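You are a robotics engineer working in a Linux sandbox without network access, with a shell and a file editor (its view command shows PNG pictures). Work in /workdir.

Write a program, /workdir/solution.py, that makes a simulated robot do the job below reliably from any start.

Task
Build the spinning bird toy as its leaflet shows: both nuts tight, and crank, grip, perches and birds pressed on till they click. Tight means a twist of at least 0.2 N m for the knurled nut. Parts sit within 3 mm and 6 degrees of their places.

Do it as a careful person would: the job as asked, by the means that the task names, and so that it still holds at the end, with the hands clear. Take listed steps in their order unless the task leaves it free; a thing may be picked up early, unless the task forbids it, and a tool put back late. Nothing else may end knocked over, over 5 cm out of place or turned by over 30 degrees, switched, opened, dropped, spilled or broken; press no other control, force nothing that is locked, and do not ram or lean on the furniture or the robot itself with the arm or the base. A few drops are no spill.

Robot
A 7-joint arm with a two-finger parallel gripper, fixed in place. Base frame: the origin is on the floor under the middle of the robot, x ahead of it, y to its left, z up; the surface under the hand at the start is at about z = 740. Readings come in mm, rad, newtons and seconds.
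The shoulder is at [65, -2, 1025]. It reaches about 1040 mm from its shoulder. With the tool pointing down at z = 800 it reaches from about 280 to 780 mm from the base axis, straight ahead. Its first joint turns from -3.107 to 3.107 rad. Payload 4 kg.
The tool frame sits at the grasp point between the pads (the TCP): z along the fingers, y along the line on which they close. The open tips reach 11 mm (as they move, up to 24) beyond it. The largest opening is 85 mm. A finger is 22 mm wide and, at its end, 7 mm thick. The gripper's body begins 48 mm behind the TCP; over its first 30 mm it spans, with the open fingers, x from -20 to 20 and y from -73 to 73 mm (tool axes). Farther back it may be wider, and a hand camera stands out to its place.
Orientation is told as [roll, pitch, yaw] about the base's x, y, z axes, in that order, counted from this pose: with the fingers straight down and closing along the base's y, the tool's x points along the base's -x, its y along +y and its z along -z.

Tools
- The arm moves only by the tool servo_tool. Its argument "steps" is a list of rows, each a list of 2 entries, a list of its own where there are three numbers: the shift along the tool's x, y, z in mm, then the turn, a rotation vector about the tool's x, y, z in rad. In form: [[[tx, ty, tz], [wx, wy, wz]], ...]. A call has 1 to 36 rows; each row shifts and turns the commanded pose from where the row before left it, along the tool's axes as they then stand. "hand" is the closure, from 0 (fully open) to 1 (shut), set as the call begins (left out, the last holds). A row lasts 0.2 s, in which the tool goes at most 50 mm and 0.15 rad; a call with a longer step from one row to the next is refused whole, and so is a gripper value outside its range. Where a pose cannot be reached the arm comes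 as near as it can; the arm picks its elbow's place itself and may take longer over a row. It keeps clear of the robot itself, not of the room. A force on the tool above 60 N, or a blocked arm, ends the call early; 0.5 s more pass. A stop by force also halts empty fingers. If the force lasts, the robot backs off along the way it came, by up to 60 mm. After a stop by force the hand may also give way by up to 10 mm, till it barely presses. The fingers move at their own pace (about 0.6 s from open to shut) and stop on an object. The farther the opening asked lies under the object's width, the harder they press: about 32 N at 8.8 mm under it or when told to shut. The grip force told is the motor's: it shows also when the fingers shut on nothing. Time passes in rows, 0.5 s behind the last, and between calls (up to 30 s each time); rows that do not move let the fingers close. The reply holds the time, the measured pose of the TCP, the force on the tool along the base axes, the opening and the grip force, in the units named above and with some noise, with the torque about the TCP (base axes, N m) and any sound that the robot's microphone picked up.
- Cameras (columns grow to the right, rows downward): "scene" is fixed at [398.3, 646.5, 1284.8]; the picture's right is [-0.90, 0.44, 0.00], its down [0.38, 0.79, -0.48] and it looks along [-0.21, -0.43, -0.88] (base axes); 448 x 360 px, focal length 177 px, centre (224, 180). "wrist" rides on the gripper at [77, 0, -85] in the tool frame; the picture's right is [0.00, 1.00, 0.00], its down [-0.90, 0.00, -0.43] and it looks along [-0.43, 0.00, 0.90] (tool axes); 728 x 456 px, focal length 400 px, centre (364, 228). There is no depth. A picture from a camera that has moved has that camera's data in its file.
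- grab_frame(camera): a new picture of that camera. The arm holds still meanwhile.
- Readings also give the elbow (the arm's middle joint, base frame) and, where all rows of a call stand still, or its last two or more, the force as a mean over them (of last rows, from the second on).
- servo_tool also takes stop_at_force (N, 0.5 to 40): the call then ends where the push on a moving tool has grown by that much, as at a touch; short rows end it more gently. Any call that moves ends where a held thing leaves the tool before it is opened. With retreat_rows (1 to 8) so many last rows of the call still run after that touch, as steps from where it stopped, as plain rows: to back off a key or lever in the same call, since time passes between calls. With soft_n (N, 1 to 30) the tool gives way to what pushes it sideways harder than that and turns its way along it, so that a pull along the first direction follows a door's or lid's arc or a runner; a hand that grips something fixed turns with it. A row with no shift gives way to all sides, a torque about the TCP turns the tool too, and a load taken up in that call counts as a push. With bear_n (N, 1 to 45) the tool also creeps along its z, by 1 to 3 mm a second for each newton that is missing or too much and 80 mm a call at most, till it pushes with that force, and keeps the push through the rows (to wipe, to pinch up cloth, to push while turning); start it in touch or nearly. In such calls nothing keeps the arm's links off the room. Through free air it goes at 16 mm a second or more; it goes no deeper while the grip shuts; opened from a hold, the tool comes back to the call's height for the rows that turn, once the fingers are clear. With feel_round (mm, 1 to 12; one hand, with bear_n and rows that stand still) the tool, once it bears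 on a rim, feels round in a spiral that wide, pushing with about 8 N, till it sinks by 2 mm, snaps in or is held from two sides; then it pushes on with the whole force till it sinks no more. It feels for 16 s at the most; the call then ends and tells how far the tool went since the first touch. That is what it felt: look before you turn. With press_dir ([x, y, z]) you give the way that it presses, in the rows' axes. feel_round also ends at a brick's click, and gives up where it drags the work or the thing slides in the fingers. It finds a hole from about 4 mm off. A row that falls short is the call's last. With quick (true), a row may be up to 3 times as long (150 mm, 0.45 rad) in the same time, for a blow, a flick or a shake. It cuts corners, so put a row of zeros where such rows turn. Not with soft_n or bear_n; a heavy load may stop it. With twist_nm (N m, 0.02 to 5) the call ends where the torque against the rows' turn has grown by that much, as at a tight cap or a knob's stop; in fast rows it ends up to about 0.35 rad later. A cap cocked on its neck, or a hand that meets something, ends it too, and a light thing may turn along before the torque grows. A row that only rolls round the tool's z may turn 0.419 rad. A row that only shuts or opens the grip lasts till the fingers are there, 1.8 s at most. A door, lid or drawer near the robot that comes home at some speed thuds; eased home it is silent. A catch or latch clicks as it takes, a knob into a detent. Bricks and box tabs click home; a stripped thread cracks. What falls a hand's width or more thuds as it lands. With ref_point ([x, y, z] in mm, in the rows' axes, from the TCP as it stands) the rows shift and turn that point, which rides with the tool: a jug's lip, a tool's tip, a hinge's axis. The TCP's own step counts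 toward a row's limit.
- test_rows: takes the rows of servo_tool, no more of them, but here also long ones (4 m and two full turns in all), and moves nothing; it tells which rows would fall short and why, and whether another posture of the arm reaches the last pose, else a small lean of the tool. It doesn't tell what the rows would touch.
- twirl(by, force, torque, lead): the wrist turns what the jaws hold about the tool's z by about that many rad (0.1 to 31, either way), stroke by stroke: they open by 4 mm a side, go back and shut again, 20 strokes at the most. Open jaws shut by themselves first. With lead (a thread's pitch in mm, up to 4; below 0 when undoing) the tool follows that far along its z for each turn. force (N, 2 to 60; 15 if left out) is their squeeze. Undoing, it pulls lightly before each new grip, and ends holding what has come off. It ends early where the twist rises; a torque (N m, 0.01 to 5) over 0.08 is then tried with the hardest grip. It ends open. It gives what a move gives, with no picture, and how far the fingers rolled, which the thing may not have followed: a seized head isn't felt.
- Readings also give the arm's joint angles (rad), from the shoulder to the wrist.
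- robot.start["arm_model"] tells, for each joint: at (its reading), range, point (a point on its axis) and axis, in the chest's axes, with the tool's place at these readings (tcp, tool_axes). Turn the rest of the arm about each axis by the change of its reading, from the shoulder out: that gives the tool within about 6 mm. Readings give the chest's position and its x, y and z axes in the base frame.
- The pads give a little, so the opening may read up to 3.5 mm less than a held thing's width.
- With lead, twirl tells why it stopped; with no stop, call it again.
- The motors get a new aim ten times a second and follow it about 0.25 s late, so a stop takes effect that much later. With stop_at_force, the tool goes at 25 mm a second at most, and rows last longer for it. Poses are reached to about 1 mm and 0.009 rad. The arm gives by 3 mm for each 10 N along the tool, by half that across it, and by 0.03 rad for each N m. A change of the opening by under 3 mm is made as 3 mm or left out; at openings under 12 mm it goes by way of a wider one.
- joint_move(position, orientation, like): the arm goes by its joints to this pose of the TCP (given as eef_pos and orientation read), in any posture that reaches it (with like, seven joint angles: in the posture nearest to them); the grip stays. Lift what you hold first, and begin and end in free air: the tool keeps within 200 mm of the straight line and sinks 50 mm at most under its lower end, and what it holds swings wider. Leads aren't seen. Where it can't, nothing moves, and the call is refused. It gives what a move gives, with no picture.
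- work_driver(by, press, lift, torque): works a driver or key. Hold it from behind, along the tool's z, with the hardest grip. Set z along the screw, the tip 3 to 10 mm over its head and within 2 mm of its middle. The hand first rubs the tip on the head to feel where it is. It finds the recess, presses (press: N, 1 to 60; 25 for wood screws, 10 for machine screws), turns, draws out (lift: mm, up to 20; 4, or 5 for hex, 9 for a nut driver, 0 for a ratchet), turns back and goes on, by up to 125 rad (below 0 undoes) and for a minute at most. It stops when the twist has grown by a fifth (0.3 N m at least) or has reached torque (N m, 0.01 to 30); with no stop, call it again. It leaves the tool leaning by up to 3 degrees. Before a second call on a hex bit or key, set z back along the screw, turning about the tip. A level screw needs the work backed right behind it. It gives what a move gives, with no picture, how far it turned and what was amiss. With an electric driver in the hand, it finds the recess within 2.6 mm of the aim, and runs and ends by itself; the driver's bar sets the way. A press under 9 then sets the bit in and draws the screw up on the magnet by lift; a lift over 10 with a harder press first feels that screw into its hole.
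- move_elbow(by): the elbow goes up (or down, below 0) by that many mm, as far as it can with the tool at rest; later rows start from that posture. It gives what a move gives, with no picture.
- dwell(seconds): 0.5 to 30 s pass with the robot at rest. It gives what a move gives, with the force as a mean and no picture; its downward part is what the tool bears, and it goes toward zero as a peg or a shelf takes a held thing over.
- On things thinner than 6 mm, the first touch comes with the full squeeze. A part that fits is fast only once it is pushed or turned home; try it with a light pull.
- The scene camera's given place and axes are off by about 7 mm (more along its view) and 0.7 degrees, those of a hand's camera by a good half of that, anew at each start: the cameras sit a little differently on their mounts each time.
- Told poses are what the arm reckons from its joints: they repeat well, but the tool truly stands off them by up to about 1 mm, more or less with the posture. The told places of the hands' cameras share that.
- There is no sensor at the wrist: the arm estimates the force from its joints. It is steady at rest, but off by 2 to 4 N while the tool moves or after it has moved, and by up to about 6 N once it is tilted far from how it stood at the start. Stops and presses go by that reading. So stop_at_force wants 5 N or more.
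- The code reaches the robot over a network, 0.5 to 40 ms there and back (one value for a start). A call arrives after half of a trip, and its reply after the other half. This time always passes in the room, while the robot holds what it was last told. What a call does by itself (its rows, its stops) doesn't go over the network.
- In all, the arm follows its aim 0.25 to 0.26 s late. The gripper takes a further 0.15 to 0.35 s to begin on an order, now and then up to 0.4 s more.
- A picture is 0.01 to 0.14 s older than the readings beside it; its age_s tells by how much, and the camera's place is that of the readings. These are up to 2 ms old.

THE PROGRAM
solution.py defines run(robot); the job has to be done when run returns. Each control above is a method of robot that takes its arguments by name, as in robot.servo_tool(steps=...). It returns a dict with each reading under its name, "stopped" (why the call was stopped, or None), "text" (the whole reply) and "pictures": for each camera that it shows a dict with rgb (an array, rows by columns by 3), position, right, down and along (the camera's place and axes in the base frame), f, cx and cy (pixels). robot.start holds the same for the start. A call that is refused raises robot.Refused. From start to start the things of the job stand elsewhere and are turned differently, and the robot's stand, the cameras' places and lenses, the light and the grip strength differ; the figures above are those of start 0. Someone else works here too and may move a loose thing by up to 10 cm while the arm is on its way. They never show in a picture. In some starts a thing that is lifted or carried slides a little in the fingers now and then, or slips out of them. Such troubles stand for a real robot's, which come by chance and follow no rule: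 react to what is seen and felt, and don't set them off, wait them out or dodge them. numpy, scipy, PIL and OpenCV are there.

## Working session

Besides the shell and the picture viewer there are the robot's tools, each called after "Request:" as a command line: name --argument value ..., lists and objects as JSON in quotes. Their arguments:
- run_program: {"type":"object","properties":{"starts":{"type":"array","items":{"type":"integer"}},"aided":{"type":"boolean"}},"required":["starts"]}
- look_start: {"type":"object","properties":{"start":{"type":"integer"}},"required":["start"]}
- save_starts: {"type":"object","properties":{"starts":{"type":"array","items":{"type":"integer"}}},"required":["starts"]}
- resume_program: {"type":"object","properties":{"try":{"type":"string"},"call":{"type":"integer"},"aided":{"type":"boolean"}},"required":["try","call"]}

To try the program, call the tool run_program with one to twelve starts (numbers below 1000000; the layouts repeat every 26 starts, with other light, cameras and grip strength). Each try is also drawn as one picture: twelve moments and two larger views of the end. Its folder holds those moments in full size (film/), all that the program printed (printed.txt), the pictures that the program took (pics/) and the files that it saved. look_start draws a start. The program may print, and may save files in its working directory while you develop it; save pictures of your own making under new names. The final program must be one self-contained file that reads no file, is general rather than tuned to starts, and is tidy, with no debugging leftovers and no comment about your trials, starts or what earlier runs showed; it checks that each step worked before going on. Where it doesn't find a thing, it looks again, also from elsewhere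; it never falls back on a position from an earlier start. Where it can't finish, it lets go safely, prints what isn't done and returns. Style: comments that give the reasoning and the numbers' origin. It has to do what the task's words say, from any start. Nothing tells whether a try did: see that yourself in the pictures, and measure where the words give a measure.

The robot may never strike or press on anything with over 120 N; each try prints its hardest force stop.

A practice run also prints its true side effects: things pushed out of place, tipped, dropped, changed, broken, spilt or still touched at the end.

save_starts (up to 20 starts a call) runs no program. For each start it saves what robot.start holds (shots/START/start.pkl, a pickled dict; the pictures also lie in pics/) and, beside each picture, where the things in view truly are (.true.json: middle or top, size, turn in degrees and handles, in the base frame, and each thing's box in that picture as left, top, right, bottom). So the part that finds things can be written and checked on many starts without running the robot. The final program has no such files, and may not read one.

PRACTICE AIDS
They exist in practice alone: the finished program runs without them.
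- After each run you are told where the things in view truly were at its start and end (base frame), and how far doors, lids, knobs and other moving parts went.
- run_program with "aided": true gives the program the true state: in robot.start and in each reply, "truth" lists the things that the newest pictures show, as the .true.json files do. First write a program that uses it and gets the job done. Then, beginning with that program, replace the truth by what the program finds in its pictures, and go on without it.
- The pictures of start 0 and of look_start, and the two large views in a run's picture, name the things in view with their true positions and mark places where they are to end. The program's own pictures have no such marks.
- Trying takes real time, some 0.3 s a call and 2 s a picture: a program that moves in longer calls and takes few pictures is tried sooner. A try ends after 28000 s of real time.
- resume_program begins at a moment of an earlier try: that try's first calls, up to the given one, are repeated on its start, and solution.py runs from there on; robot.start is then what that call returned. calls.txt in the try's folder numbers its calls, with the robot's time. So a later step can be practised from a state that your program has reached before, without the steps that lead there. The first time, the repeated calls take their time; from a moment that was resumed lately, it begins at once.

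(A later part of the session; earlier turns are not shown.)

```bash
cd /workdir && cat src/p7_find.py src/p8_observe.py
```

```text
# ----------------------------------------------------------------------------------------------
# Finding things: pictures are laid onto planes, and there they agree only on what lies in them
# ----------------------------------------------------------------------------------------------

class Chart:
    """A grid of square cells in the x-y plane of a frame."""

    def __init__(self, frame, low, high, cell):
        self.corner, self.cell = frame @ pose([*low, 0]), cell
        self.size = tuple(int((b - a) / cell) + 1 for a, b in zip(low, high))

    def lay(self, view, image, up=0.0):
        seen = inv(view.camera) @ self.corner @ pose(Z * up)
        lens = np.array([[view.focal, 0, view.centre[0]], [0, view.focal, view.centre[1]], [0, 0, 1]])
        return cv2.warpPerspective(image, lens @ (seen[:3, [0, 1, 3]] * [self.cell, self.cell, 1]),
                                   self.size, flags=cv2.INTER_LINEAR | cv2.WARP_INVERSE_MAP)

    def mean(self, layers, up=0.0, least=1):
        """The mean of the layers in each cell that at least so many of them show, else 0."""
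        total, count = np.moveaxis(sum(self.lay(view, image, up) for view, image in layers), -1, 0)
        return np.where(count > least - 0.5, total / np.maximum(count, 0.5), 0)

    def points(self, rows, columns, up=0.0):
        return carry(self.corner, np.stack(np.broadcast_arrays(columns * self.cell, rows * self.cell, up), -1))


def layers_of(views, image_of, hidden=()):
    """For each view an image and where it counts: not on the fingers, nor on the hidden points."""
    layers = []
    for view in views:
        counts = np.ones(view.rgb.shape[:2], np.float32)
        hand = [carry(place, piece) for shape, place in view.hand.items() for _, piece in shape.pieces]
        for corners in hand + list(hidden):
            if np.all((corners - view.eye) @ view.camera[:3, 2] > 5):
                hull = cv2.convexHull(view.project(corners).astype(np.int32))
                cv2.fillConvexPoly(counts, hull, 0)
        counts = cv2.erode(counts, np.ones((9, 9)))
        layers.append((view, np.dstack([image_of(view) * counts, counts]).astype(np.float32)))
    return layers


def brightness(view, black=10):
    return np.log(view.rgb.mean(axis=2) + black)


def contrast(view, fine=1.5, coarse=9.0):
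    """Brightness against the near surroundings, so that soft shadows drop out."""
    light = brightness(view)
    return np.clip(cv2.GaussianBlur(light, (0, 0), fine) - cv2.GaussianBlur(light, (0, 0), coarse), -0.1, 0.1)


def roundness(view):
    """High on a nut: a grey spot where edges of all directions lie close together."""
    light = cv2.GaussianBlur(brightness(view, 80), (0, 0), 0.9)    # dark, grainy spots count less
    slopes = np.dstack([cv2.Sobel(light, -1, 1, 0), cv2.Sobel(light, -1, 0, 1)])
    strength = length(slopes)[..., None]
    x, y = np.moveaxis(slopes * strength / (strength ** 2 + 0.22 ** 2), -1, 0)
    xx, xy, yy = (cv2.GaussianBlur(product, (0, 0), 7.5) for product in (x * x, x * y, y * y))
    coloured = cv2.GaussianBlur(hue_and_saturation(view.rgb)[1], (0, 0), 3)
    return ((xx + yy) / 2 - np.hypot((xx - yy) / 2, xy)) * np.clip((0.33 - coloured) / 0.12, 0, 1)


def find_rectangle(chart, image, half, rim, yaws):
    """The pose of the rectangle that is brightest just inside its edge, against just outside."""
    reach = int((length(half) + rim) / chart.cell) + 1
    y, x = np.mgrid[-reach:reach + 1, -reach:reach + 1] * chart.cell
    found = []
    for yaw in yaws:
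        cos, sin = np.cos(yaw), np.sin(yaw)
        out = np.maximum(np.abs(x * cos + y * sin) - half[0], np.abs(y * cos - x * sin) - half[1])
        kernel = (np.clip(-out / chart.cell, -1, 1) * (np.abs(out) < rim)).astype(np.float32)
        scores = cv2.filter2D(image, -1, kernel / np.abs(kernel).sum(), borderType=cv2.BORDER_CONSTANT)
        _, score, _, (column, row) = cv2.minMaxLoc(scores)
        found.append((score, pose(chart.points(row, column), chart.corner[:3, :3] @ rot(Z * yaw))))
    return max(found, key=lambda item: item[0])[::-1]


def find_board(views, near=None):
    """The dark board on the light table, with y pointing away from the robot; and a score."""
    layers = layers_of(views, contrast)
    if near is None:
        chart = Chart(pose(Z * (TABLE_Z + BOARD_THICK)), (-200, -1000), (1200, 1000), 5.0)
        near, _ = find_rectangle(chart, -chart.mean(layers), BOARD_HALF, 12, rad(np.arange(0, 180, 1.5)))
    chart = Chart(near, -BOARD_HALF - 40, BOARD_HALF + 40, 1.5)
    board, score = find_rectangle(chart, -chart.mean(layers), BOARD_HALF, 6, rad(np.arange(-1.5, 1.6, 0.25)))
    return board @ turned(Z * np.pi * (board[:3, 1] @ (board[:3, 3] - SHOULDER) < 0)), score


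# The leaflet stands beyond the board and leans back; its face is 420 x 306 mm, at 60 degrees.
LEAFLET_HALF, LEAFLET_LONG, LEAFLET_SLOPE = 210.0, 306.0, rad(60)


def find_leaflet(views, board):
    """The middle of the leaflet's lower edge: on its plane all views show the same print."""
    layers = layers_of(views, lambda view: contrast(view, 2.0, 6.0))
    found = []
    for across in np.arange(195, 360, 5):
        for yaw in rad(np.arange(-14, 15, 2)):
            frame = board @ pose([0, across, -BOARD_THICK], rot(Z * yaw) @ rot(X * LEAFLET_SLOPE))
            chart = Chart(frame, (-480, 12), (480, 140), 4.0)
            laid = np.array([chart.lay(view, image) for view, image in layers])
            values, count = laid[..., 0], laid[..., 1].sum(axis=0)
            agree = (values.sum(axis=0) ** 2 - (values ** 2).sum(axis=0)) / np.maximum(count, 1)
            sums = np.convolve(agree.sum(axis=0) - 0.01, np.ones(int(2 * LEAFLET_HALF / chart.cell)), "same")
            found.append((sums.max(), frame @ pose(X * (np.argmax(sums) * chart.cell - 480))))
    return max(found, key=lambda item: item[0])[1]


def leaflet_cloud(frame, doubt):
    """Points on its face, taken wider (the print ends before the paper) and nearer by the doubt."""
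    half = LEAFLET_HALF + 20 + doubt
    face = np.mgrid[-half:half + 1:10, -doubt:LEAFLET_LONG + 10:10, 0:1].reshape(3, -1).T
    return carry(frame, face + Z * doubt)


def leaflet_tiles(frame):
    """Its face in pieces, to blank out: it shows drawings of all the parts."""
    return [carry(frame, [x, y, 0] + CORNERS * [96, 80, 0])
            for x in np.arange(-240, 240, 96) for y in np.arange(0, LEAFLET_LONG, 80)]


def find_plank(part, views, chart, top, hidden=()):
    """Poses to try for base or bridge: the rectangle of its colour, either way round."""
    layers = layers_of(views, lambda view: view.mask(part.shape.colour), hidden)
    corners = part.shape.pieces[0][1]
    place, _ = find_rectangle(chart, chart.mean(layers, top), corners[:, :2].max(axis=0), 14,
                              rad(np.arange(0, 180, 2)))
    return list(moved(place, Z * (top - corners[:, 2].max())) @ spins(2))


def coloured_points(colour, views, chart, heights, hidden=(), share=0.68):
    """The points of space that show this colour in nearly all of the views that see them."""
    layers = layers_of(views, lambda view: view.mask(colour), hidden)
    return np.vstack([chart.points(*np.nonzero(chart.mean(layers, up, 2) > share), up) for up in heights])


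def round_points(views, chart, hidden, up):
    """The middles of small, round, grey things, the most marked first."""
    image = chart.mean(layers_of(views, roundness, hidden), up, 2).astype(np.float32)
    image = cv2.GaussianBlur(image, (0, 0), 4 / chart.cell)
    span = int(24 / chart.cell) | 1
    rows, columns = np.nonzero((image == cv2.dilate(image, np.ones((span, span)))) & (image > 0.04))
    order = np.argsort(-image[rows, columns])
    return chart.points(rows[order], columns[order], up)


def heaps(points, radius, least=8):
    """The middles of the heaps of about that radius among the points, the biggest first."""
    middles, free = [], np.ones(len(points), bool)
    crowds = cKDTree(points).query_ball_point(points, radius / 2, return_length=True)
    while free.any():
        seed = np.argmax(crowds * free)
        middle = points[seed]
        for _ in range(5):
            near = free & (length(points - middle) < radius)
            middle = points[near].mean(axis=0)
        middles += [(near.sum(), middle)] * int(near.sum() >= least)
        free &= ~near
        free[seed] = False
    return [middle for _, middle in sorted(middles, key=lambda item: -item[0])]


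def guesses(room, part, middle, views):
    """Lists of poses to start a fit from, for a part that lies round that middle: the likely first."""
    shape = part.shape
    if part.kind == "nut":
        tilts = [level(a) * tilt for tilt in (0.75, 1.5) for a in np.arange(8) * TURN / 8]
        for turns in ([0 * Z], [X * np.pi] + tilts):
            yield [pose(middle, rot(turn)) @ pose(-shape.middle) for turn in turns]
        return
    # The silhouette tells little about the phase of a gear's teeth, so three are tried.
    phases = spins(3 * part.symmetry)[:3] if part.kind == "gear" else spins(1)
    resting = []
    for up in part.rests:
        height = shape.centroid @ up - (shape.corners @ up).min()
        at = blob_middle(shape.colour, middle, shape.radius + 2, views, room.floor(middle) + height)
        resting.append(pose(at) @ spins(36) @ turned(swing(up, Z)) @ pose(-shape.centroid))
    free = pose(blob_middle(shape.colour, middle, shape.radius + 2, views)) @ TURNS @ pose(-shape.centroid)
    for places, count, spread in ((np.concatenate(resting), 4, [1.5, 1.5, 0.3, 0.03, 0.03, 0.08]),
                                  (free, 10, [2, 2, 2, 0.12, 0.12, 0.12])):
        found = rough_poses(shape, places, views, -(-count // len(phases)), spread)
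        yield [place @ phase for place in found for phase in phases]


def sunk(room, part, place):
    """How far the part would lie under the floor in that pose."""
    points = carry(place, part.shape.skin()[0])
    return (room.floor(points, -3) - points[:, 2]).max()


def best_fit(room, part, groups, views, others):
    """The best fit from the groups of poses, of which later ones are only tried if need be.

    Views from one side leave the depth unsure, so sinking into the floor or floating counts
    against a pose. A cylinder is also tried end for end.
    """
    def tried(place, reaches):
        place, quality = fit(part.shape, place, views, reaches, others)
        depth = sunk(room, part, place)
        return place, quality - np.clip(0.02 * (depth - 4), 0, 0.4) - np.clip(0.01 * (-depth - 6), 0, 0.1)

    best = None, -1.0
    for places in groups:
        fits = sorted((tried(place, (8, 5)) for place in places), key=lambda found: -found[1])
        places = [place for place, _ in fits[:3]]
        if part.symmetry == ROUND:
            middle = pose(part.shape.middle)
            places = places[:2] + [place @ middle @ turned(X * np.pi) @ inv(middle) for place in places[:2]]
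        best = max([best] + [tried(place, (6, 4, 3, 2)) for place in places], key=lambda found: found[1])
        if best[1] > 0.65:
            break
    return best


def views_of(middle, views, count=3):
    """The nearest few views that show the point well."""
    shown = [view for view in views if view.inside(view.project(middle), 15)
             and not view.blocked(unit([middle - view.eye]), length([middle - view.eye]), view.hand.items())[0]]
    return sorted(shown, key=lambda view: length(view.eye - middle))[:count]


# ----------------------------------------------------------------------------------------------
# Looking: the observer moves the hand camera about and keeps track of where everything is
# ----------------------------------------------------------------------------------------------

GOOD_FIT = 0.5       # a right pose lays 0.65 to 0.9 of the outline on edges, a wrong one under 0.4
SCAN_HEIGHT = 340.0  # from here the hand passes over everything, and a nut is still 30 pixels wide


class Observer:
    def __init__(self, robot):
        self.robot, self.arm, self.room, self.kit = robot, Arm(robot), Room(), make_kit()
        self.base = self.kit["base"]
        self.mount_error, self.leaflet = np.eye(4), None
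        self.part = self.hold = self.held = None     # what is in the hand, how, and its pose there

    def log(self, *words):  #DEV
        pass  #DEV
  #DEV
    def put(self, part, place):
        part.pose = place
        self.room.clouds[part.name] = carry(place, part.shape.skin()[0])

    def forget(self, part):
        part.pose = None
        self.room.clouds.pop(part.name, None)

    def put_toy(self, place):
        """Notes a new pose of the base, and so of all that is mounted on it."""
        shift = place @ inv(self.base.pose)
        for part in self.kit.values():
            if part is self.base or part.on_pin:
                self.put(part, shift @ part.pose)

    def loose_parts(self, *without):
        return [part for part in self.kit.values()
                if part is not self.base and not part.on_pin and part not in without]

    def others(self, *without):
        return [(part.shape, part.pose) for part in self.kit.values()
                if part.pose is not None and part is not self.part and part not in without]

    def covers(self, colour=None):
        """The corners of the leaflet and the known parts' pieces, or only of those with that colour."""
        found = leaflet_tiles(self.leaflet)
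        for shape, place in self.others():
            rings = [(own, circle(radius, z, x)) for own, x, z, radius, _ in shape.circles]
            found += [carry(place, corners) for own, corners in shape.pieces + rings if colour in (None, own)]
        return found

    # -- getting about

    def snap(self):
        reply = self.robot.grab_frame(camera="wrist")
        view = View(reply["pictures"]["wrist"], self.arm.width, self.mount_error)
        self.frame = reply  #DEV
        if self.part:
            view.hand[self.part.shape] = view.tool @ self.held
        return view

    def surroundings(self):
        """The points to keep clear of, and those of what is held (in the tool frame)."""
        if self.part is None:
            return self.room.obstacles(), None
        return self.room.obstacles([self.part.name]), carry(self.held, self.part.shape.skin(5.0)[0])

    def travel(self, goal, width=None):
        """Goes to the goal through free air. Returns False if there is no way."""
        arm, (points, load) = self.arm, self.surroundings()
        widths = [arm.width] if width is None else sorted([arm.width, width], reverse=True)
        for on_the_way in widths:    # where room is short, the fingers are at their narrower opening
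            for poses in ways(self.room, arm.aim, goal, on_the_way, points, load, arm.joints[6]):
                if arm.reaches(poses):
                    if on_the_way < arm.width:
                        arm.go([], width=width)
                    late = on_the_way < (width or 0)
                    arm.go(poses, width=None if late else width, rest=1)
                    if late:
                        arm.go([], width=width)
                    return True
        return False

    def look(self, target, distance, wish):
        """A view of the target from where wish, given the directions to the camera, is least."""
        tools, backs = viewpoints(target, distance)
        strains = strain(tools)
        costs = (wish(backs, tools) + 3 * strains ** 2 + 1e3 * (strains > 0.9)
                 + length(tools[:, :3, 3] - self.arm.aim[:3, 3]) / 300
                 + 0.3 * np.abs(last_joint(tools) - self.arm.joints[6]))
        points, load = self.surroundings()
        around = points[np.abs(length(points - target) - distance / 2 - 20) < distance / 2 - 20] - target
        tries = 0
        for index in np.argsort(costs):
            if costs[index] > 500 or tries == 8:
                break
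            along = around @ backs[index]
            if (np.any((along > 0) & (length(around) ** 2 - along ** 2 < 12 ** 2))
                    or min(self.room.clearance(tools[index], OPEN, points, load)) < 12):
                continue
            tries += 1
            if self.travel(tools[index], None if self.part else OPEN):
                return self.snap()
        return None

    def look_round(self, target, distance, count=2, slant=0.4, views=()):
        """So many more views of the target, from directions 40 degrees apart where that can be."""
        views = list(views)
        for _ in range(count):
            def wish(backs, _):
                return 3 * np.abs(angle_between(backs, Z) - slant) + sum(
                    8 * np.maximum(0.7 - angle_between(backs, view.eye - target), 0) for view in views)
            view = self.look(target, distance, wish) or self.look(target, distance + 70, wish)
            views += [view] if view else []
        if not views:
            raise Trouble("there is no place to look from")
        return views

    def scan(self, across=30.0):
        """Views straight down along the board, so close together that three show each spot."""
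        board = self.room.board
        targets = carry(board, [[along, across, 0] for along in np.arange(-440, 441, 110)])
        if length(targets[-1] - self.arm.aim[:3, 3]) < length(targets[0] - self.arm.aim[:3, 3]):
            targets = targets[::-1]
        views = [self.look(target, SCAN_HEIGHT, lambda backs, tools: 4 * angle_between(backs, Z)
                           + 2 * np.abs(tools[:, :3, 1] @ board[:3, 0])) for target in targets]
        return [view for view in views if view]

    def overview(self, headings):
        """Views outwards from a ring that lies higher than anything on the table."""
        arm, views = self.arm, []
        for towards in sorted(rad(headings), reverse=bool(heading(arm.aim[:3, 3]) > 0.3)):
            goal = pose(SHOULDER + 450 * level(towards) + 65 * Z,
                        tool_axes(np.cross(level(towards), Z) * rad(40), towards + np.pi))
            if not views:    # the planning assumes the elbow up and joints 3 and 5 near zero
                angles = Rotation.from_matrix(goal[:3, :3] @ DOWN).as_euler("xyz")
                try:
                    arm.call("joint_move", position=goal[:3, 3].tolist(), orientation=angles.tolist(),
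                             like=[towards, -0.1, 0, 1.7, 0, 0.8, 0])
                except self.robot.Refused:
                    continue
            if self.travel(goal, OPEN):
                views.append(self.snap())
                arm.rebias(views[-1].tool, 1 / len(views))
        return views

    # -- finding things

    def board_chart(self, cell):
        """The board and a strip of the table round it."""
        return Chart(self.room.board, -BOARD_HALF - [130, 80], BOARD_HALF + [130, 150], cell)

    def survey(self):
        """Finds the board, the leaflet and all parts, and calibrates the camera on the base."""
        room, high = self.room, self.overview([70, 35, 0, -35])
        room.board, score = find_board(high)
        if score < 0.015:    # a board in plain sight gives 0.025 to 0.06
            high += self.overview([105, 52, 17, -17, -70])
            room.board, score = find_board(high)
        if score < 0.01:
            raise Trouble("the work board is not to be seen")
        views = self.scan()
        chart = self.board_chart(4.0)
        room.clouds["leaflet"] = leaflet_cloud(find_leaflet(high + views, room.board), 20)
        room.clouds["unsorted"] = np.vstack([coloured_points(colour, views, chart, np.arange(10, 116, 8))
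                                             for colour in PINS])
        close = self.calibrate(find_plank(self.base, views, chart, BASE_HEIGHT))
        for view in high + views:
            view.correct(self.mount_error)
        room.set_board(find_board(views, room.board)[0])
        self.leaflet = find_leaflet(high + views + close, room.board)
        room.clouds["leaflet"] = leaflet_cloud(self.leaflet, 6)
        self.find_parts(self.loose_parts(), views, self.board_chart(4.0))
        del room.clouds["unsorted"]
        # The board carries wooden pegs and a cradle, up to 13 mm high, that fingertips could meet.
        tops = coloured_points("wood", views, Chart(room.board, 6 - BOARD_HALF, BOARD_HALF - 6, 2.0),
                               (4, 7, 10, 13), self.covers(), 0.5)
        room.clouds["fixtures"] = np.vstack([tops, tops - 4 * Z])
        self.log("survey", views + high)  #DEV

    def calibrate(self, places):
        """Views of the base with the wrist spun all round give the camera's true seat."""
        self.put(self.base, places[0])
        views = [self.look(places[0][:3, 3], distance, lambda backs, tools: 4 * np.abs(
                 angle_between(backs, Z) - slant) + 3 * np.abs(last_joint(tools) - joint))
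                 for joint, slant, distance in ((0, 0.1, 260), (-1.4, 0.7, 200), (-2.4, 0.3, 200),
                                                (-2.4, 0.8, 230), (0, 0.8, 200), (1.4, 0.7, 200),
                                                (2.4, 0.3, 170), (2.4, 0.8, 230))]
        views = [view for view in views if view]
        if len(views) < 4:
            raise Trouble("the base cannot be seen from enough sides")
        mount_error, place, quality = max((calibrate(BASE, place, views) for place in places),
                                          key=lambda found: found[2])
        self.log("calibrate", self.base, quality, place, views)  #DEV
        if quality < 0.6:
            raise Trouble("the views of the base do not agree")
        self.mount_error = mount_error
        for view in views:
            view.correct(mount_error)
        self.put(self.base, place)
        return views

    def find_parts(self, parts, views, chart, sure=False):
        """Looks for the parts on the chart.

        What is known already is blanked out of the views, so the dull parts come last. A part
        that is still missing may lie on another, or in an odd attitude that fits badly from afar.
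        """
        parts = sorted(parts, key=lambda part: {"bridge": -1, "grip": 1, "nut": 2}.get(part.kind, 0))
        for least, on_others in ((0.58, False), (GOOD_FIT, True), (0.3, False))[:3 - sure]:
            for part in parts:
                if part.pose is None:
                    place, quality = self.find_part(part, views, chart, on_others)
                    if quality > least - 0.13 * (part.kind == "nut" and not on_others):
                        self.put(part, self.settled(part, place))

    def find_part(self, part, views, chart, on_others):
        colour, planks = part.shape.colour, []
        hidden = self.covers(colour if on_others and part.kind != "nut" else None)
        if part.kind in ("base", "bridge"):
            planks = [find_plank(part, views, chart, top, hidden)
                      for top in ((BASE_HEIGHT,) if part is self.base else (15, 45))]
            middles = [carry(places[0], part.shape.middle) for places in planks]
        elif part.kind == "nut":
            if on_others:
                hidden = leaflet_tiles(self.leaflet) + [carry(place, NUT.corners) for shape, place in
                                                        self.others() if shape is NUT]
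            middles = round_points(views, chart, hidden, 30 if on_others else 4)[:12 if on_others else 4]
        else:
            heights = np.arange(-7, PERCHES.get(colour, 0) + 50, chart.cell)
            middles = heaps(coloured_points(colour, views, chart, heights, hidden), part.shape.radius + 4)[:5]
        best = None, 0.0
        for index, middle in enumerate(middles):
            near = views_of(middle, views)
            if len(near) > 1 and best[1] < 0.66 and all(length(middle - dud) > 15 for dud in part.duds):
                starts = [planks[index]] if planks else guesses(self.room, part, middle, near)
                place, quality = best_fit(self.room, part, starts, near, self.others(part))
                self.log("candidate", part, quality, place, near)  #DEV
                # Any edge passes for bare metal, so for a nut the rank by roundness counts too.
                best = max(best, (place, quality - 0.06 * index * (part.kind == "nut")), key=lambda found: found[1])
        return best

    def settled(self, part, place):
        """The pose, set right by the knowledge that a loose part rests on what is under it."""
        if part is self.base:
            return place
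        up = place[2, :3]
        rests = [Z, -Z, *part.rests] + [unit(up * [1, 1, 0])] * (part.symmetry == ROUND)
        rest = min(rests, key=lambda rest: angle_between(rest, up))
        # Outlines give the tilt to 2 degrees; that of the short, dark grip only to 6.
        if angle_between(rest, up) < rad(9 if part.kind == "grip" else 3.5):
            middle = pose(part.shape.middle)
            place = place @ middle @ turned(swing(rest, up)) @ inv(middle)
        depth = sunk(self.room, part, place)
        return moved(place, Z * depth) if -1.5 < depth < 3 else place

    def measure(self, part):
        """Looks at a loose part closely. Returns whether it is about where it was thought to be."""
        big = part.kind in ("base", "bridge")
        views, best = [], (part.pose, 0.0)
        for count, slant in ((2 + big, 0.4), (2, 0.75)):
            views = self.look_round(part.middle(), max(150, 110 + 1.1 * part.shape.radius), count, slant, views)
            starts = [[part.pose, best[0]] + [part.pose @ turned(Z * np.pi)] * (part.kind == "bridge")]
            starts = itertools.chain(starts, () if big else guesses(self.room, part, part.middle(), views))
            best = place, quality = best_fit(self.room, part, starts, views, self.others(part))
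            self.log("measure", part, quality, place, views)  #DEV
            if not 0.3 < quality < 0.6:    # else more views may settle it
                break
        if quality > GOOD_FIT and part is self.base:
            self.put_toy(place)
        elif quality > GOOD_FIT:
            self.put(part, self.settled(part, place))
        return quality > GOOD_FIT

    def search(self, part):
        """Looks for a part that has gone: first round its last place, then all over the table."""
        old, last = part.pose, None if part.pose is None else part.middle()
        self.forget(part)
        try:
            if last is not None:
                last[2] = self.room.board[2, 3]
                span = 170 + part.shape.radius
                self.find_parts([part], self.look_round(last, SCAN_HEIGHT, 3, 0.35),
                                Chart(pose(last), (-span, -span), (span, span), 4.0), sure=True)
            if part.pose is None:
                self.find_parts([part], self.scan(-70) + self.scan(130), self.board_chart(4.0))
        finally:
            if part is self.base:    # what is mounted has gone with it
                found, part.pose = old if part.pose is None else part.pose, old
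                # The gears hide the rings that tell its ends apart; a push does not turn it round.
                self.put_toy(found @ turned(Z * np.pi * (found[:3, 0] @ old[:3, 0] < 0)))
        if part.pose is None:
            part.duds = []
            raise Trouble(f"the {part.name} is nowhere to be seen")

    def locate(self, part):
        """Measures where the part is, after a search if it is not where it was."""
        if part.pose is not None and self.measure(part):
            return
        for _ in range(3):
            self.search(part)
            if self.measure(part):
                return
            part.duds.append(part.middle())
        raise Trouble(f"the {part.name} cannot be made out")

    def inspect(self, part, seat):
        """Looks at a part that has been put on. Returns its height above its seat, or None."""
        views = self.look_round(carry(seat, part.shape.middle), max(150, 110 + 0.9 * part.shape.radius),
                                slant=0.8)
        others, prior = self.others(part), (seat, seat, [0.5, 0.5, 5, 0.005, 0.005, 1])
        places = [moved(seat, Z * up) for up in (0, 4, 8)]
        place, quality = max((fit(part.shape, place, views, (6, 4, 2), others, prior) for place in places),
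                             key=lambda found: found[1])
        if quality < GOOD_FIT and part.symmetry < ROUND and part.freedom > 1:    # it may have been spun
            places = [seat @ turned(Z * angle / part.symmetry) for angle in rad(np.arange(0, 360, 20))]
            place, quality = max((fit(part.shape, place, views, (8, 4, 2), others, (place, *prior[1:]))
                                  for place in places), key=lambda found: found[1])
        self.log("inspect", part, quality, place, views)  #DEV
        if quality < 0.35:
            return None
        own = inv(seat) @ place
        self.put(part, seat @ turned(Z * heading(own[:3, 0])))
        return own[2, 3]
```

```bash
cd /workdir && cat src/p9_build.py src/p9z_run.py exp/dev.py exp/e2.py
```

```text
# ----------------------------------------------------------------------------------------------
# The job
# ----------------------------------------------------------------------------------------------

ATTEMPTS = 7         # for each part
NUT_PITCH = 1.25     # the studs are M8
NUT_TORQUE = 0.3     # N m: the task asks for 0.2, and the wrist's estimate is not exact
GRIPPED_PUSH = 22.0  # N: beyond this a part slides between the pads
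FULL_PUSH = 50.0     # N: push fits need up to 45, and the robot stops by itself at 60
PRESSED_ON = ("crank", "grip", "perch", "bird")


class Builder(Observer):
    opening = OPEN   # the opening that has room where the hand last went in

    def up(self):
        return self.base.pose[:3, 2]

    def seats(self, part):
        """The poses in which the part may be mounted."""
        seat = pose(carry(part.parent.pose, part.seat), self.base.pose[:3, :3])
        if part.kind == "gear" and part.name != "green gear":
            # Where the gear before it shows a tooth, this one must show a gap.
            before = self.kit[list(self.kit)[list(self.kit).index(part.name) - 1]]
            phase = heading((inv(self.base.pose) @ before.pose)[:3, 0]) * before.symmetry
            seat = seat @ turned(Z * (np.pi + (np.pi - phase) / part.symmetry))
        return seat @ spins(part.freedom)

    # -- taking and putting down

    def take(self, part, picks):
        """Takes the part by the first of the picks that there is a way to."""
        arm = self.arm
        for option in picks:
            part.tried.append(option.tool)
            if self.travel(option.tool @ pose(-Z * APPROACH), option.opening):
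                break
        else:
            raise Trouble(f"there is no way to the {part.name}")
        self.opening, hold, view = option.opening, option.hold, self.snap()
        # Someone may have moved it meanwhile. If it is merely hard to see, later tries ask less.
        place, quality = fit(part.shape, option.place, [view], (6, 3, 2), self.others(part),
                             (option.place, option.place, [0.4] * 3 + [0.01] * 3))
        self.log("pregrasp", part, quality, place, [view])  #DEV
        if quality < 0.48 - 0.06 * len(part.tried):
            raise Trouble(f"the {part.name} is no longer where it was")
        goal = place @ hold.tool
        arm.go([goal @ pose(-Z * 12)])
        if arm.feel_to(goal, 8) > 3:
            raise Trouble(f"something is in the way at the {part.name}")
        arm.follow([], width=0, rest=1, touch=True)
        self.log("closed", part, arm.width, apart(arm.tool, goal), arm.force)  #DEV
        if not -5 < arm.width - hold.width < 2.5:
            raise Trouble(f"the fingers missed the {part.name}")
        self.part, self.hold, self.held = part, hold, inv(hold.tool)
        self.check_hold()
        arm.go([moved(arm.aim, Z * LIFT)], step=10, rest=1)
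        self.check_hold()

    def has_dropped(self):
        return self.arm.width < 0.55 * self.hold.width

    def check_hold(self):
        """Sees how the part sits in the fingers. Returns the view and how well the part fits it."""
        part, view, others = self.part, self.snap(), self.others()
        if self.has_dropped():
            raise Trouble(f"the {part.name} has slipped out")
        expected = view.tool @ self.held
        pads = view.tool @ pose(Z * (tip_reach(self.arm.width) - 6))
        place, quality = max((fit(part.shape, expected, [view], reaches, others,
                                  (expected, pads, [0.6, 0.6, 0.6, 0.015, 0.04, 0.015]), keen=True)
                              for reaches in ((3, 2), (8, 5, 3, 2))), key=lambda found: found[1])
        # It may have slid along the pads or swung between them; that must fit clearly better.
        if quality < 0.8:
            down, spin = -Z + pads[:3, 1] * pads[2, 1], 0.1 if part.kind == "gear" else 0.02
            starts = [moved(pads @ turned(Y * turn) @ inv(pads) @ expected, down * drop)
                      for turn in rad([0, -7, 7, -15, 15, -25, 25]) for drop in (-5, 0, 4, 9)]
            slid = max((fit(part.shape, start, [view], (11, 6, 3, 2), others,
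                            (start, pads, [2, 1.2, 2, 0.02, 0.1, spin]), keen=True) for start in starts),
                       key=lambda found: found[1])
            self.log("slid", part, quality, slid[1])  #DEV
            if slid[1] > max(quality + 0.14, GOOD_FIT):
                place, quality = slid
        self.log("hold", part, quality, place, [view])  #DEV
        if quality > 0.35:
            self.held, view.hand[part.shape] = inv(view.tool) @ place, place
        return view, quality

    def present_hold(self):
        hold = copy.copy(self.hold)
        hold.tool = inv(self.held)
        return hold

    def back_off(self):
        self.arm.follow([], width=self.opening, rest=1, touch=True)
        self.arm.go([self.arm.aim @ pose(-Z * APPROACH)], step=15)

    def let_go(self, place):
        """Opens the fingers on a part that has been set down in that pose, and backs off."""
        self.put(self.part, place)
        self.part.tried, self.part = [], None
        self.back_off()

    def put_down(self, option):
        arm = self.arm
        if option is None or not self.travel(moved(option.place @ inv(self.held), Z * 20)):
            raise Trouble(f"there is no way to put the {self.part.name} down")
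        self.check_hold()
        goal = option.place @ inv(self.held)
        arm.go([moved(goal, Z * 7)])
        arm.feel_to(moved(goal, -Z * 0.5), 6)
        self.opening = option.opening
        self.let_go(arm.tool @ self.held)

    def move_part(self, part, ends):
        """Lays the part down in a free place, if it can be so that one of the holds can be had there."""
        plan = staging_plan(self.room, part, ends)
        if plan:
            self.take(part, [plan[0]])
            self.put_down(plan[1])
            return True
        picks = (direct_picks(self.room, part, part.same_poses(), dict.fromkeys(part.holds, 0))
                 or direct_picks(self.room, part, part.pose[None], dict.fromkeys(makeshift_holds(self.room, part), 0)))
        self.log("awkward", part, len(picks))  #DEV
        if picks:
            self.take(part, picks)
            self.put_down(parking_option(self.room, part, self.present_hold()))
        return bool(picks)

    def set_aside(self, part):
        self.log("aside", part)  #DEV
        self.locate(part)
        return self.move_part(part, {hold: 0 for hold in part.holds if hold.final})

    def make_room(self, point, without):
        """Sets aside the loose part that is most in the way there: tall ones count as nearer."""
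        def nearness(part):
            cloud = self.room.clouds[part.name]
            return np.min(length((cloud - point)[:, :2]) - 0.8 * (cloud[:, 2] - TABLE_Z))
        parts = sorted((part for part in self.loose_parts(without) if part.pose is not None), key=nearness)
        if not any(self.set_aside(part) for part in parts[:3] if nearness(part) < 70):
            raise Trouble(f"there is no room to work with the {without.name}")

    def fetch(self, part):
        """Gets the part into a hold in which it can be mounted, laying it down anew if need be."""
        for _ in range(6):
            self.locate(part)
            seats, ends = self.seats(part), {}
            for hold in part.holds:
                for option in mounting_options(self.room, part, hold, seats)[:1] if hold.final else ():
                    ends[hold] = option.cost - hold.cost
            picks = direct_picks(self.room, part, part.same_poses(), ends)
            self.log("plan", part, len(ends), [(o.cost, o.opening, o.tool[:3, 2]) for o in picks])  #DEV
            if picks:
                return self.take(part, picks)
            if not ends:
                self.make_room(seats[0][:3, 3], part)
            elif not self.move_part(part, ends):
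                self.make_room(part.middle(), part)
        raise Trouble(f"the {part.name} will not lie so that it can be mounted")

    def place_base(self):
        """The nuts need the hand upright over both studs; a base too far out for that is fetched nearer."""
        base = self.base
        if stud_strain(base.pose) < 0.72:
            return
        self.locate(base)
        places = base_places(self.room, base)
        if not len(places):
            self.make_room(self.room.board[:3, 3], base)
            raise Trouble("there was no room for the base")
        self.take(base, direct_picks(self.room, base, base.same_poses(), dict.fromkeys(base.holds, 0)))
        points = self.room.obstacles([base.name])
        self.put_down(next((option for place in places for option in best_options(
            self.room, options(self.room, [self.present_hold()], place[None]), points, RELEASE_MARGINS, 20)), None))
        self.locate(base)

    # -- mounting

    def line_up(self, part):
        """Brings the held part just above its pin and checks both. Returns the seat to aim for."""
        doubted = False
        for _ in range(5):
            found = mounting_options(self.room, part, self.present_hold(), self.seats(part))
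            # Once near, it keeps to the seat that it is over.
            found.sort(key=lambda option: not self.is_near(option.tool))
            option = next((option for option in found
                           if self.travel(moved(option.tool, self.up() * (part.entry + HOVER)))), None)
            if option is None:
                raise Trouble(f"there is no way to the {part.name}'s place")
            view, quality = self.check_hold()
            if quality < 0.35:
                raise Trouble(f"the {part.name} cannot be made out in the fingers")
            shift = self.pin_shift(part, view)
            if shift is None and not doubted:
                doubted = True
                self.locate(self.base)
                continue
            distance, angle = apart(option.tool @ self.held, option.place)
            if distance < 2.5 and angle < rad(4):
                self.opening = option.opening
                return option.place if shift is None else moved(option.place, shift)
        raise Trouble(f"the {part.name} does not keep still in the fingers")

    def pin_shift(self, part, view):
        """How far the part's pin stands from where it was thought to be; None if that is not seen."""
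        for carrier in dict.fromkeys([part.parent, self.base]):
            tilt = 0.008 if carrier.kind == "perch" else 0.002    # a gear has some play on its pin
            spin = 0.002 if carrier is self.base else 0.02
            place, quality = fit(carrier.shape, carrier.pose, [view], (6, 3, 2), self.others(carrier),
                                 (carrier.pose, carrier.pose, [0.3, 0.3, 0.1, tilt, tilt, spin]))
            self.log("parent", carrier, quality, place, [view])  #DEV
            if quality > 0.45:
                pin = carry(part.parent.pose, part.seat)
                return carry(place @ inv(carrier.pose), pin) - pin
        return None

    def is_near(self, tool):
        distance, angle = apart(tool, self.arm.tool)
        return distance < 60 and angle < 0.35

    def height(self, seat):
        """How far the held part is above its seat, going by the arm."""
        return (inv(seat) @ self.arm.tool @ self.held)[2, 3]

    def slide_on(self, part):
        """Lowers the held part onto its pin as far as it goes lightly. Returns its seat."""
        arm = self.arm
        for attempt in range(3):
            seat, up = self.line_up(part), self.up()
            tool = seat @ inv(self.held)
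            # Gears and bridge go right down; the others are on once their hole has taken the pin.
            on = 2.5 if part.kind in ("gear", "bridge") else part.entry - 3
            arm.go([moved(tool, up * (part.entry + 2))], rest=1)
            arm.feel_to(moved(tool, -up * 1.2), 7)
            self.state("down", tool)  #DEV
            if self.height(seat) > max(on, 10 * (part.kind == "gear")):    # it bears on the pin's top
                arm.follow([], rest=3, bear_n=8, feel_round=4, press_dir=(-up @ arm.aim[:3, :3]).tolist())
                self.state("feel", tool)  #DEV
            if part.kind == "gear" and on < self.height(seat) < 10:
                self.mesh(part, seat, on)
            if self.height(seat) < on:
                return seat
            lifted = moved(arm.tool, up * (part.entry + HOVER - self.height(seat)))
            arm.go([lifted], step=5, rest=1)
        raise Trouble(f"the {part.name} will not go onto its pin")

    def mesh(self, gear, seat, on):
        """Turns a gear that rests on its neighbour's teeth a little either way, till it drops in."""
        arm, up = self.arm, self.up()
        start, height = arm.tool @ self.held, self.height(seat)
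        for share in (0.2, -0.2, 0.4, -0.4):
            tool = start @ turned(Z * TURN / gear.symmetry * share) @ inv(self.held)
            arm.follow([moved(tool, up * 2)], step=3, turn_step=0.06, touch=True)
            arm.feel_to(moved(tool, -up * (height + 1.2)), 7)
            self.state("mesh", tool)  #DEV
            if self.height(seat) < on:
                return

    def press(self, most, travel):
        """Pushes down along the pins till a click, that force or that travel; then eases off.

        The arm gives about 1 mm for each newton, partly sideways, which is steered against.
        """
        arm, up = self.arm, self.up()
        clicks, start, force = arm.clicks, arm.tool, arm.force @ up
        for _ in range(24):
            gone = arm.tool[:3, 3] - start[:3, 3]
            if arm.clicks > clicks or arm.force @ up - min(force, 0) > most or -gone @ up > travel:
                break
            if not arm.follow([moved(arm.aim, -up * 2.5 - 0.6 * (gone - up * (gone @ up)))], step=1.5, touch=True):
                break
            self.state("press", start)  #DEV
        arm.follow([pose(start[:3, 3] + up * ((arm.tool[:3, 3] - start[:3, 3]) @ up), start[:3, :3])],
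                   step=8, touch=True)

    def reach_in(self, part, holds, margins):
        """Brings the empty hand in line with one of these holds on a mounted part. Returns its pose."""
        places = part.same_poses()
        for option in best_options(self.room, options(self.room, holds, places),
                                   self.room.obstacles([part.name]), margins, 0, 5):
            if self.travel(option.tool @ pose(-Z * APPROACH), option.opening):
                self.opening = option.opening
                self.arm.go([option.tool @ pose(-Z * 12)], rest=1)
                return option.tool
        raise Trouble(f"there is no way to the {part.name}")

    def press_home(self, part):
        """Presses on the part's top with the shut fingertips, which can push harder than a grip."""
        arm, clicks = self.arm, self.arm.clicks
        tool = self.reach_in(part, part.presses, [0.1])
        arm.feel_to(moved(tool, -self.up() * 3), 7)
        self.state("top", tool)  #DEV
        if arm.clicks == clicks:
            self.press(FULL_PUSH, 10)
        part.fast = arm.clicks > clicks
        arm.go([arm.aim @ pose(-Z * APPROACH)], step=15)

    def clear_sweep(self, nut):
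        """Sets aside what the hand would hit as it spins the nut."""
        tools = self.seats(nut) @ nut.holds[0].tool
        for part in self.loose_parts(nut):
            if part.pose is not None and min(self.room.clearance(tool, 42, self.room.clouds[part.name])[0]
                                             for tool in tools) < 6:
                if not self.set_aside(part):
                    raise Trouble(f"the {part.name} is in the way of the nuts")

    def tighten(self, nut):
        """Spins the nut, which the fingers are round, down its stud till the torque is reached."""
        arm, up = self.arm, self.up()
        lowest = carry(nut.pose, nut.holds[0].tool[:3, 3]) + up
        height = (arm.tool[:3, 3] - lowest) @ up
        for _ in range(6):    # it takes 6 or 7 turns, and a call makes about 2.5
            stopped = arm.call("twirl", by=31, lead=NUT_PITCH, torque=NUT_TORQUE, force=15)["stopped"]
            self.state("twirl", nut.pose @ nut.holds[0].tool)  #DEV
            if stopped and "torque asked" in stopped:
                nut.fast = True
                break
            height = max(height - 2.5 * NUT_PITCH, 0)    # the hand does not always follow the nut down
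            arm.follow([pose(lowest + up * height, arm.aim[:3, :3])], step=5, rest=1)
        self.back_off()

    def undo(self, nut):
        """Takes off a nut that has jammed above its seat."""
        self.arm.feel_to(self.reach_in(nut, nut.holds[:1], RELEASE_MARGINS), 8)
        for _ in range(4):
            if self.arm.call("twirl", by=-31, lead=-NUT_PITCH, force=15)["stopped"]:
                break
        self.back_off()

    def mount(self, part):
        """Does whatever is still to do for this part, and checks that it sits right."""
        arm = self.arm
        if not part.on_pin:
            if self.part is not part:
                if part.kind == "nut":
                    self.clear_sweep(part)
                self.fetch(part)
            clicks = arm.clicks
            seat = self.slide_on(part)
            if part.kind == "nut":
                self.put(part, seat)
                self.part, part.on_pin = None, True
                self.tighten(part)
            else:
                if part.kind in PRESSED_ON and arm.clicks == clicks:
                    self.press(GRIPPED_PUSH, self.height(seat) + 2.5)
                part.on_pin = True
                try:
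                    self.let_go(seat)
                finally:
                    part.fast = arm.clicks > clicks
        elif part.kind == "nut" and not part.fast:
            arm.feel_to(self.reach_in(part, part.holds[:1], RELEASE_MARGINS), 8)
            self.tighten(part)
        for last in (False, True):
            height = self.inspect(part, part.pose)
            if part.fast and part.kind in PRESSED_ON:    # the click is the surest sign
                return
            if height is None or height > part.entry - 2.5:
                part.on_pin = part.fast = False
                raise Trouble(f"the {part.name} is not on its pin")
            if part.kind not in PRESSED_ON or last:
                break
            self.press_home(part)
        if part.kind == "nut" and not part.fast:
            raise Trouble(f"the {part.name} is not tight yet")
        if height > (0.7 if part.kind in PRESSED_ON else 2.0):
            if part.kind == "nut":
                self.undo(part)
            self.put(part, moved(part.pose, self.up() * height))
            part.on_pin = part.fast = False
            raise Trouble(f"the {part.name} sits {height:.1f} mm too high")

    # -- when things go wrong

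    def recover(self, keep):
        """Gets the hand clear. With keep, a part that is still held stays in it for another try."""
        arm = self.arm
        if self.part and self.has_dropped():
            self.put(self.part, arm.tool @ self.held)
            self.part.tried, self.part = [], None
        if self.part is None:
            arm.follow([], width=self.opening, rest=1, touch=True)
            arm.follow([arm.aim @ pose(-Z * APPROACH)], step=15)
            return
        arm.follow([moved(arm.aim, Z * LIFT)], step=10)
        if not keep:
            self.check_hold()
            self.put_down(parking_option(self.room, self.part, self.present_hold()))

    def look_again(self):
        """Finds the toy and all loose parts anew."""
        self.locate(self.base)
        views = self.scan()
        for part in self.loose_parts():
            self.forget(part)
        self.find_parts(self.loose_parts(), views, self.board_chart(4.0))

    def persist(self, step, *arguments):
        """Runs a step again and again, with more thorough recovery each time, till it has worked."""
        for attempt in range(ATTEMPTS):
            try:
                if attempt:
                    self.recover(keep=attempt == 1 and self.part in arguments)
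                if attempt in (3, 5) and self.leaflet is not None:
                    self.look_again()
                return step(*arguments)
            except (Trouble, self.robot.Refused) as trouble:
                self.log("TROUBLE", str(trouble), self.arm.reply["stopped"])  #DEV
                last = trouble
        raise Trouble(str(last))

    def build(self):
        self.persist(self.survey)
        self.persist(self.place_base)
        for part in list(self.kit.values())[1:]:
            self.checkpoint(part.name)  #DEV
            self.persist(self.mount, part)

    def withdraw(self):
        """Puts down whatever is held, and lifts the hand well clear of everything."""
        for step in (lambda: self.part and self.recover(keep=False),
                     lambda: self.travel(within_span(moved(self.arm.aim, Z * max(
                         TABLE_Z + 300 - self.arm.aim[2, 3], 0))))):
            try:
                step()
            except (Trouble, self.robot.Refused) as trouble:
                print(f"While getting clear: {trouble}.")


def run(robot):
    builder = Builder(robot)
    try:
        builder.build()
    except Exception as trouble:    # whatever it was, the hand must still let go and get clear
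        undone = [name for name, part in builder.kit.items() if part is not builder.base
                  and not (part.fast or part.on_pin and part.kind in ("gear", "bridge"))]
        print(f"Stopped: {trouble}. Not done: {', '.join(undone)}.")
    builder.withdraw()
import pickle,time,sys,traceback
np.set_printoptions(precision=2,suppress=True,linewidth=200)
class Dev(Builder):
    pics=[]; tries=0
    def snap(self):
        v=super().snap(); p=dict(self.frame['pictures']['wrist']); p.update(width=self.arm.width,tool=self.arm.tool,m=self.mount_error,tag='',truth=None)
        p['rgb']=cv2.imencode('.png',p['rgb'])[1]; v.index=len(self.pics); self.pics.append(p); return v
    def log(self,what,*w):
        t=f"{self.arm.reply['time']:.0f} {what}"
        if len(w)==4 and isinstance(w[3],list) and w[3] and isinstance(w[3][0],View):
            part,q,place,views=w; ref=views[0].tool@self.held if what=='hold' else part.pose if part.pose is not None else place
            d=inv(views[0].tool if what=='hold' else np.eye(4))[:3,:3]; m=part.shape.middle
            if what=='candidate' and q<0.45: return
            print(t,part.name,f'q{q:.2f}','at',np.round(carry(place,m)).astype(int),'d',np.round(d@(place[:3,3]-ref[:3,3]),1),np.round(np.degrees(d@rotvec(place@inv(ref))),1),f'tilt {np.degrees(np.arccos(np.clip(place[2,2],-1,1))):.1f}','pics',[v.index for v in views],getattr(self,'extra',''))
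            self.extra=''
            for v in views: self.pics[v.index]['tag']+=f'{what} {part.name} {q:.2f};'; self.pics[v.index].setdefault('fits',[]).append((part.name,place))
        elif what=='slid': self.extra=f'tight {w[1]:.2f} loose {w[2]:.2f}'+(' SLID' if w[2]>max(w[1]+0.14,0.5) else '')
        elif what=='survey': print(t,'missing',[n for n,p in self.kit.items() if p.pose is None],'board',self.room.board[:2,3],np.degrees(heading(self.room.board[:3,0])).round(1),'leaflet',carry(inv(self.room.board),self.leaflet[:3,3]),'strain',stud_strain(self.base.pose).round(2))
        elif what=='plan': print(t,w[0].name,w[1],[(round(float(c),1),o,np.round(z,2).tolist()) for c,o,z in w[2][:1]])
        else: print(t,*[x.name if isinstance(x,Part) else np.round(x,2) if isinstance(x,(float,tuple,np.ndarray)) else x for x in w])
        sys.stdout.flush()
    def checkpoint(self,tag):
        self.arm.follow([])
        print('CHECKPOINT',tag,self.arm.reply['time'],f'cpu {time.process_time():.0f}')
        pickle.dump(dict(time=self.arm.reply['time'],q=self.arm.joints,parts={n:(p.pose,p.on_pin,p.fast) for n,p in self.kit.items()},room=(self.room.board,self.room.clouds,self.leaflet),m=self.mount_error,arm=(self.arm.aim,self.arm.doubt,self.arm.bias),tag=tag),open(f'ck_{tag}.pkl'.replace(' ','_'),'wb'))
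    def restore(self):
        import glob
        if self.robot.start['time']<1: return None
        C=[pickle.load(open(f,'rb')) for f in glob.glob('/workdir/runs/*/ck_*.pkl')]
        c=min(C,key=lambda c:abs(c['time']-self.robot.start['time'])*0.01+length(c['q']-self.arm.joints))
        print('restored',c['tag'],c['time'],self.robot.start['time'],length(c['q']-self.arm.joints))
        for n,v in c['parts'].items(): self.kit[n].pose,self.kit[n].on_pin,self.kit[n].fast=v
        self.room.board,self.room.clouds,self.leaflet=c['room']; self.mount_error=c['m']; self.arm.aim,self.arm.doubt,self.arm.bias=c['arm']; self.arm.read(self.robot.start)
        return c['tag']
    def save(self): pickle.dump(dict(pics=self.pics),open('pics.pkl','wb'))
    def state(self,tag,goal=None):
        a=self.arm; r=a.reply; self.log(tag,'pos',np.round(a.tool[:3,3]-goal[:3,3],1),'F',np.round(a.force,1),'w',a.width,(r['stopped'] or '')[:60],[l for l in r['text'].splitlines() if not l.startswith(('time','eef','orient','ft_','torque','grip_','joint a','elbow','chest','joints allow','stopped','mean f'))])
def dev_run(robot,cls=Dev,until=None):
    b=cls(robot); real=sys.stdout; sys.stdout=open('log.txt','w'); msg='done'
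    try:
        tag=b.restore()
        if tag is None: b.persist(b.survey); b.persist(b.place_base)
        names=list(b.kit)[1:]
        for n in names[names.index(tag) if tag else 0:]:
            b.checkpoint(n)
            if n==until: break
            b.persist(b.mount,b.kit[n])
    except Exception as e: traceback.print_exc(file=sys.stdout); msg=repr(e)
    try: b.withdraw()
    except Exception as e: traceback.print_exc(file=sys.stdout)
    b.save(); print('END',msg,b.arm.reply['time']); sys.stdout.flush(); sys.stdout=real; print(msg)
def run(robot): dev_run(robot)
```

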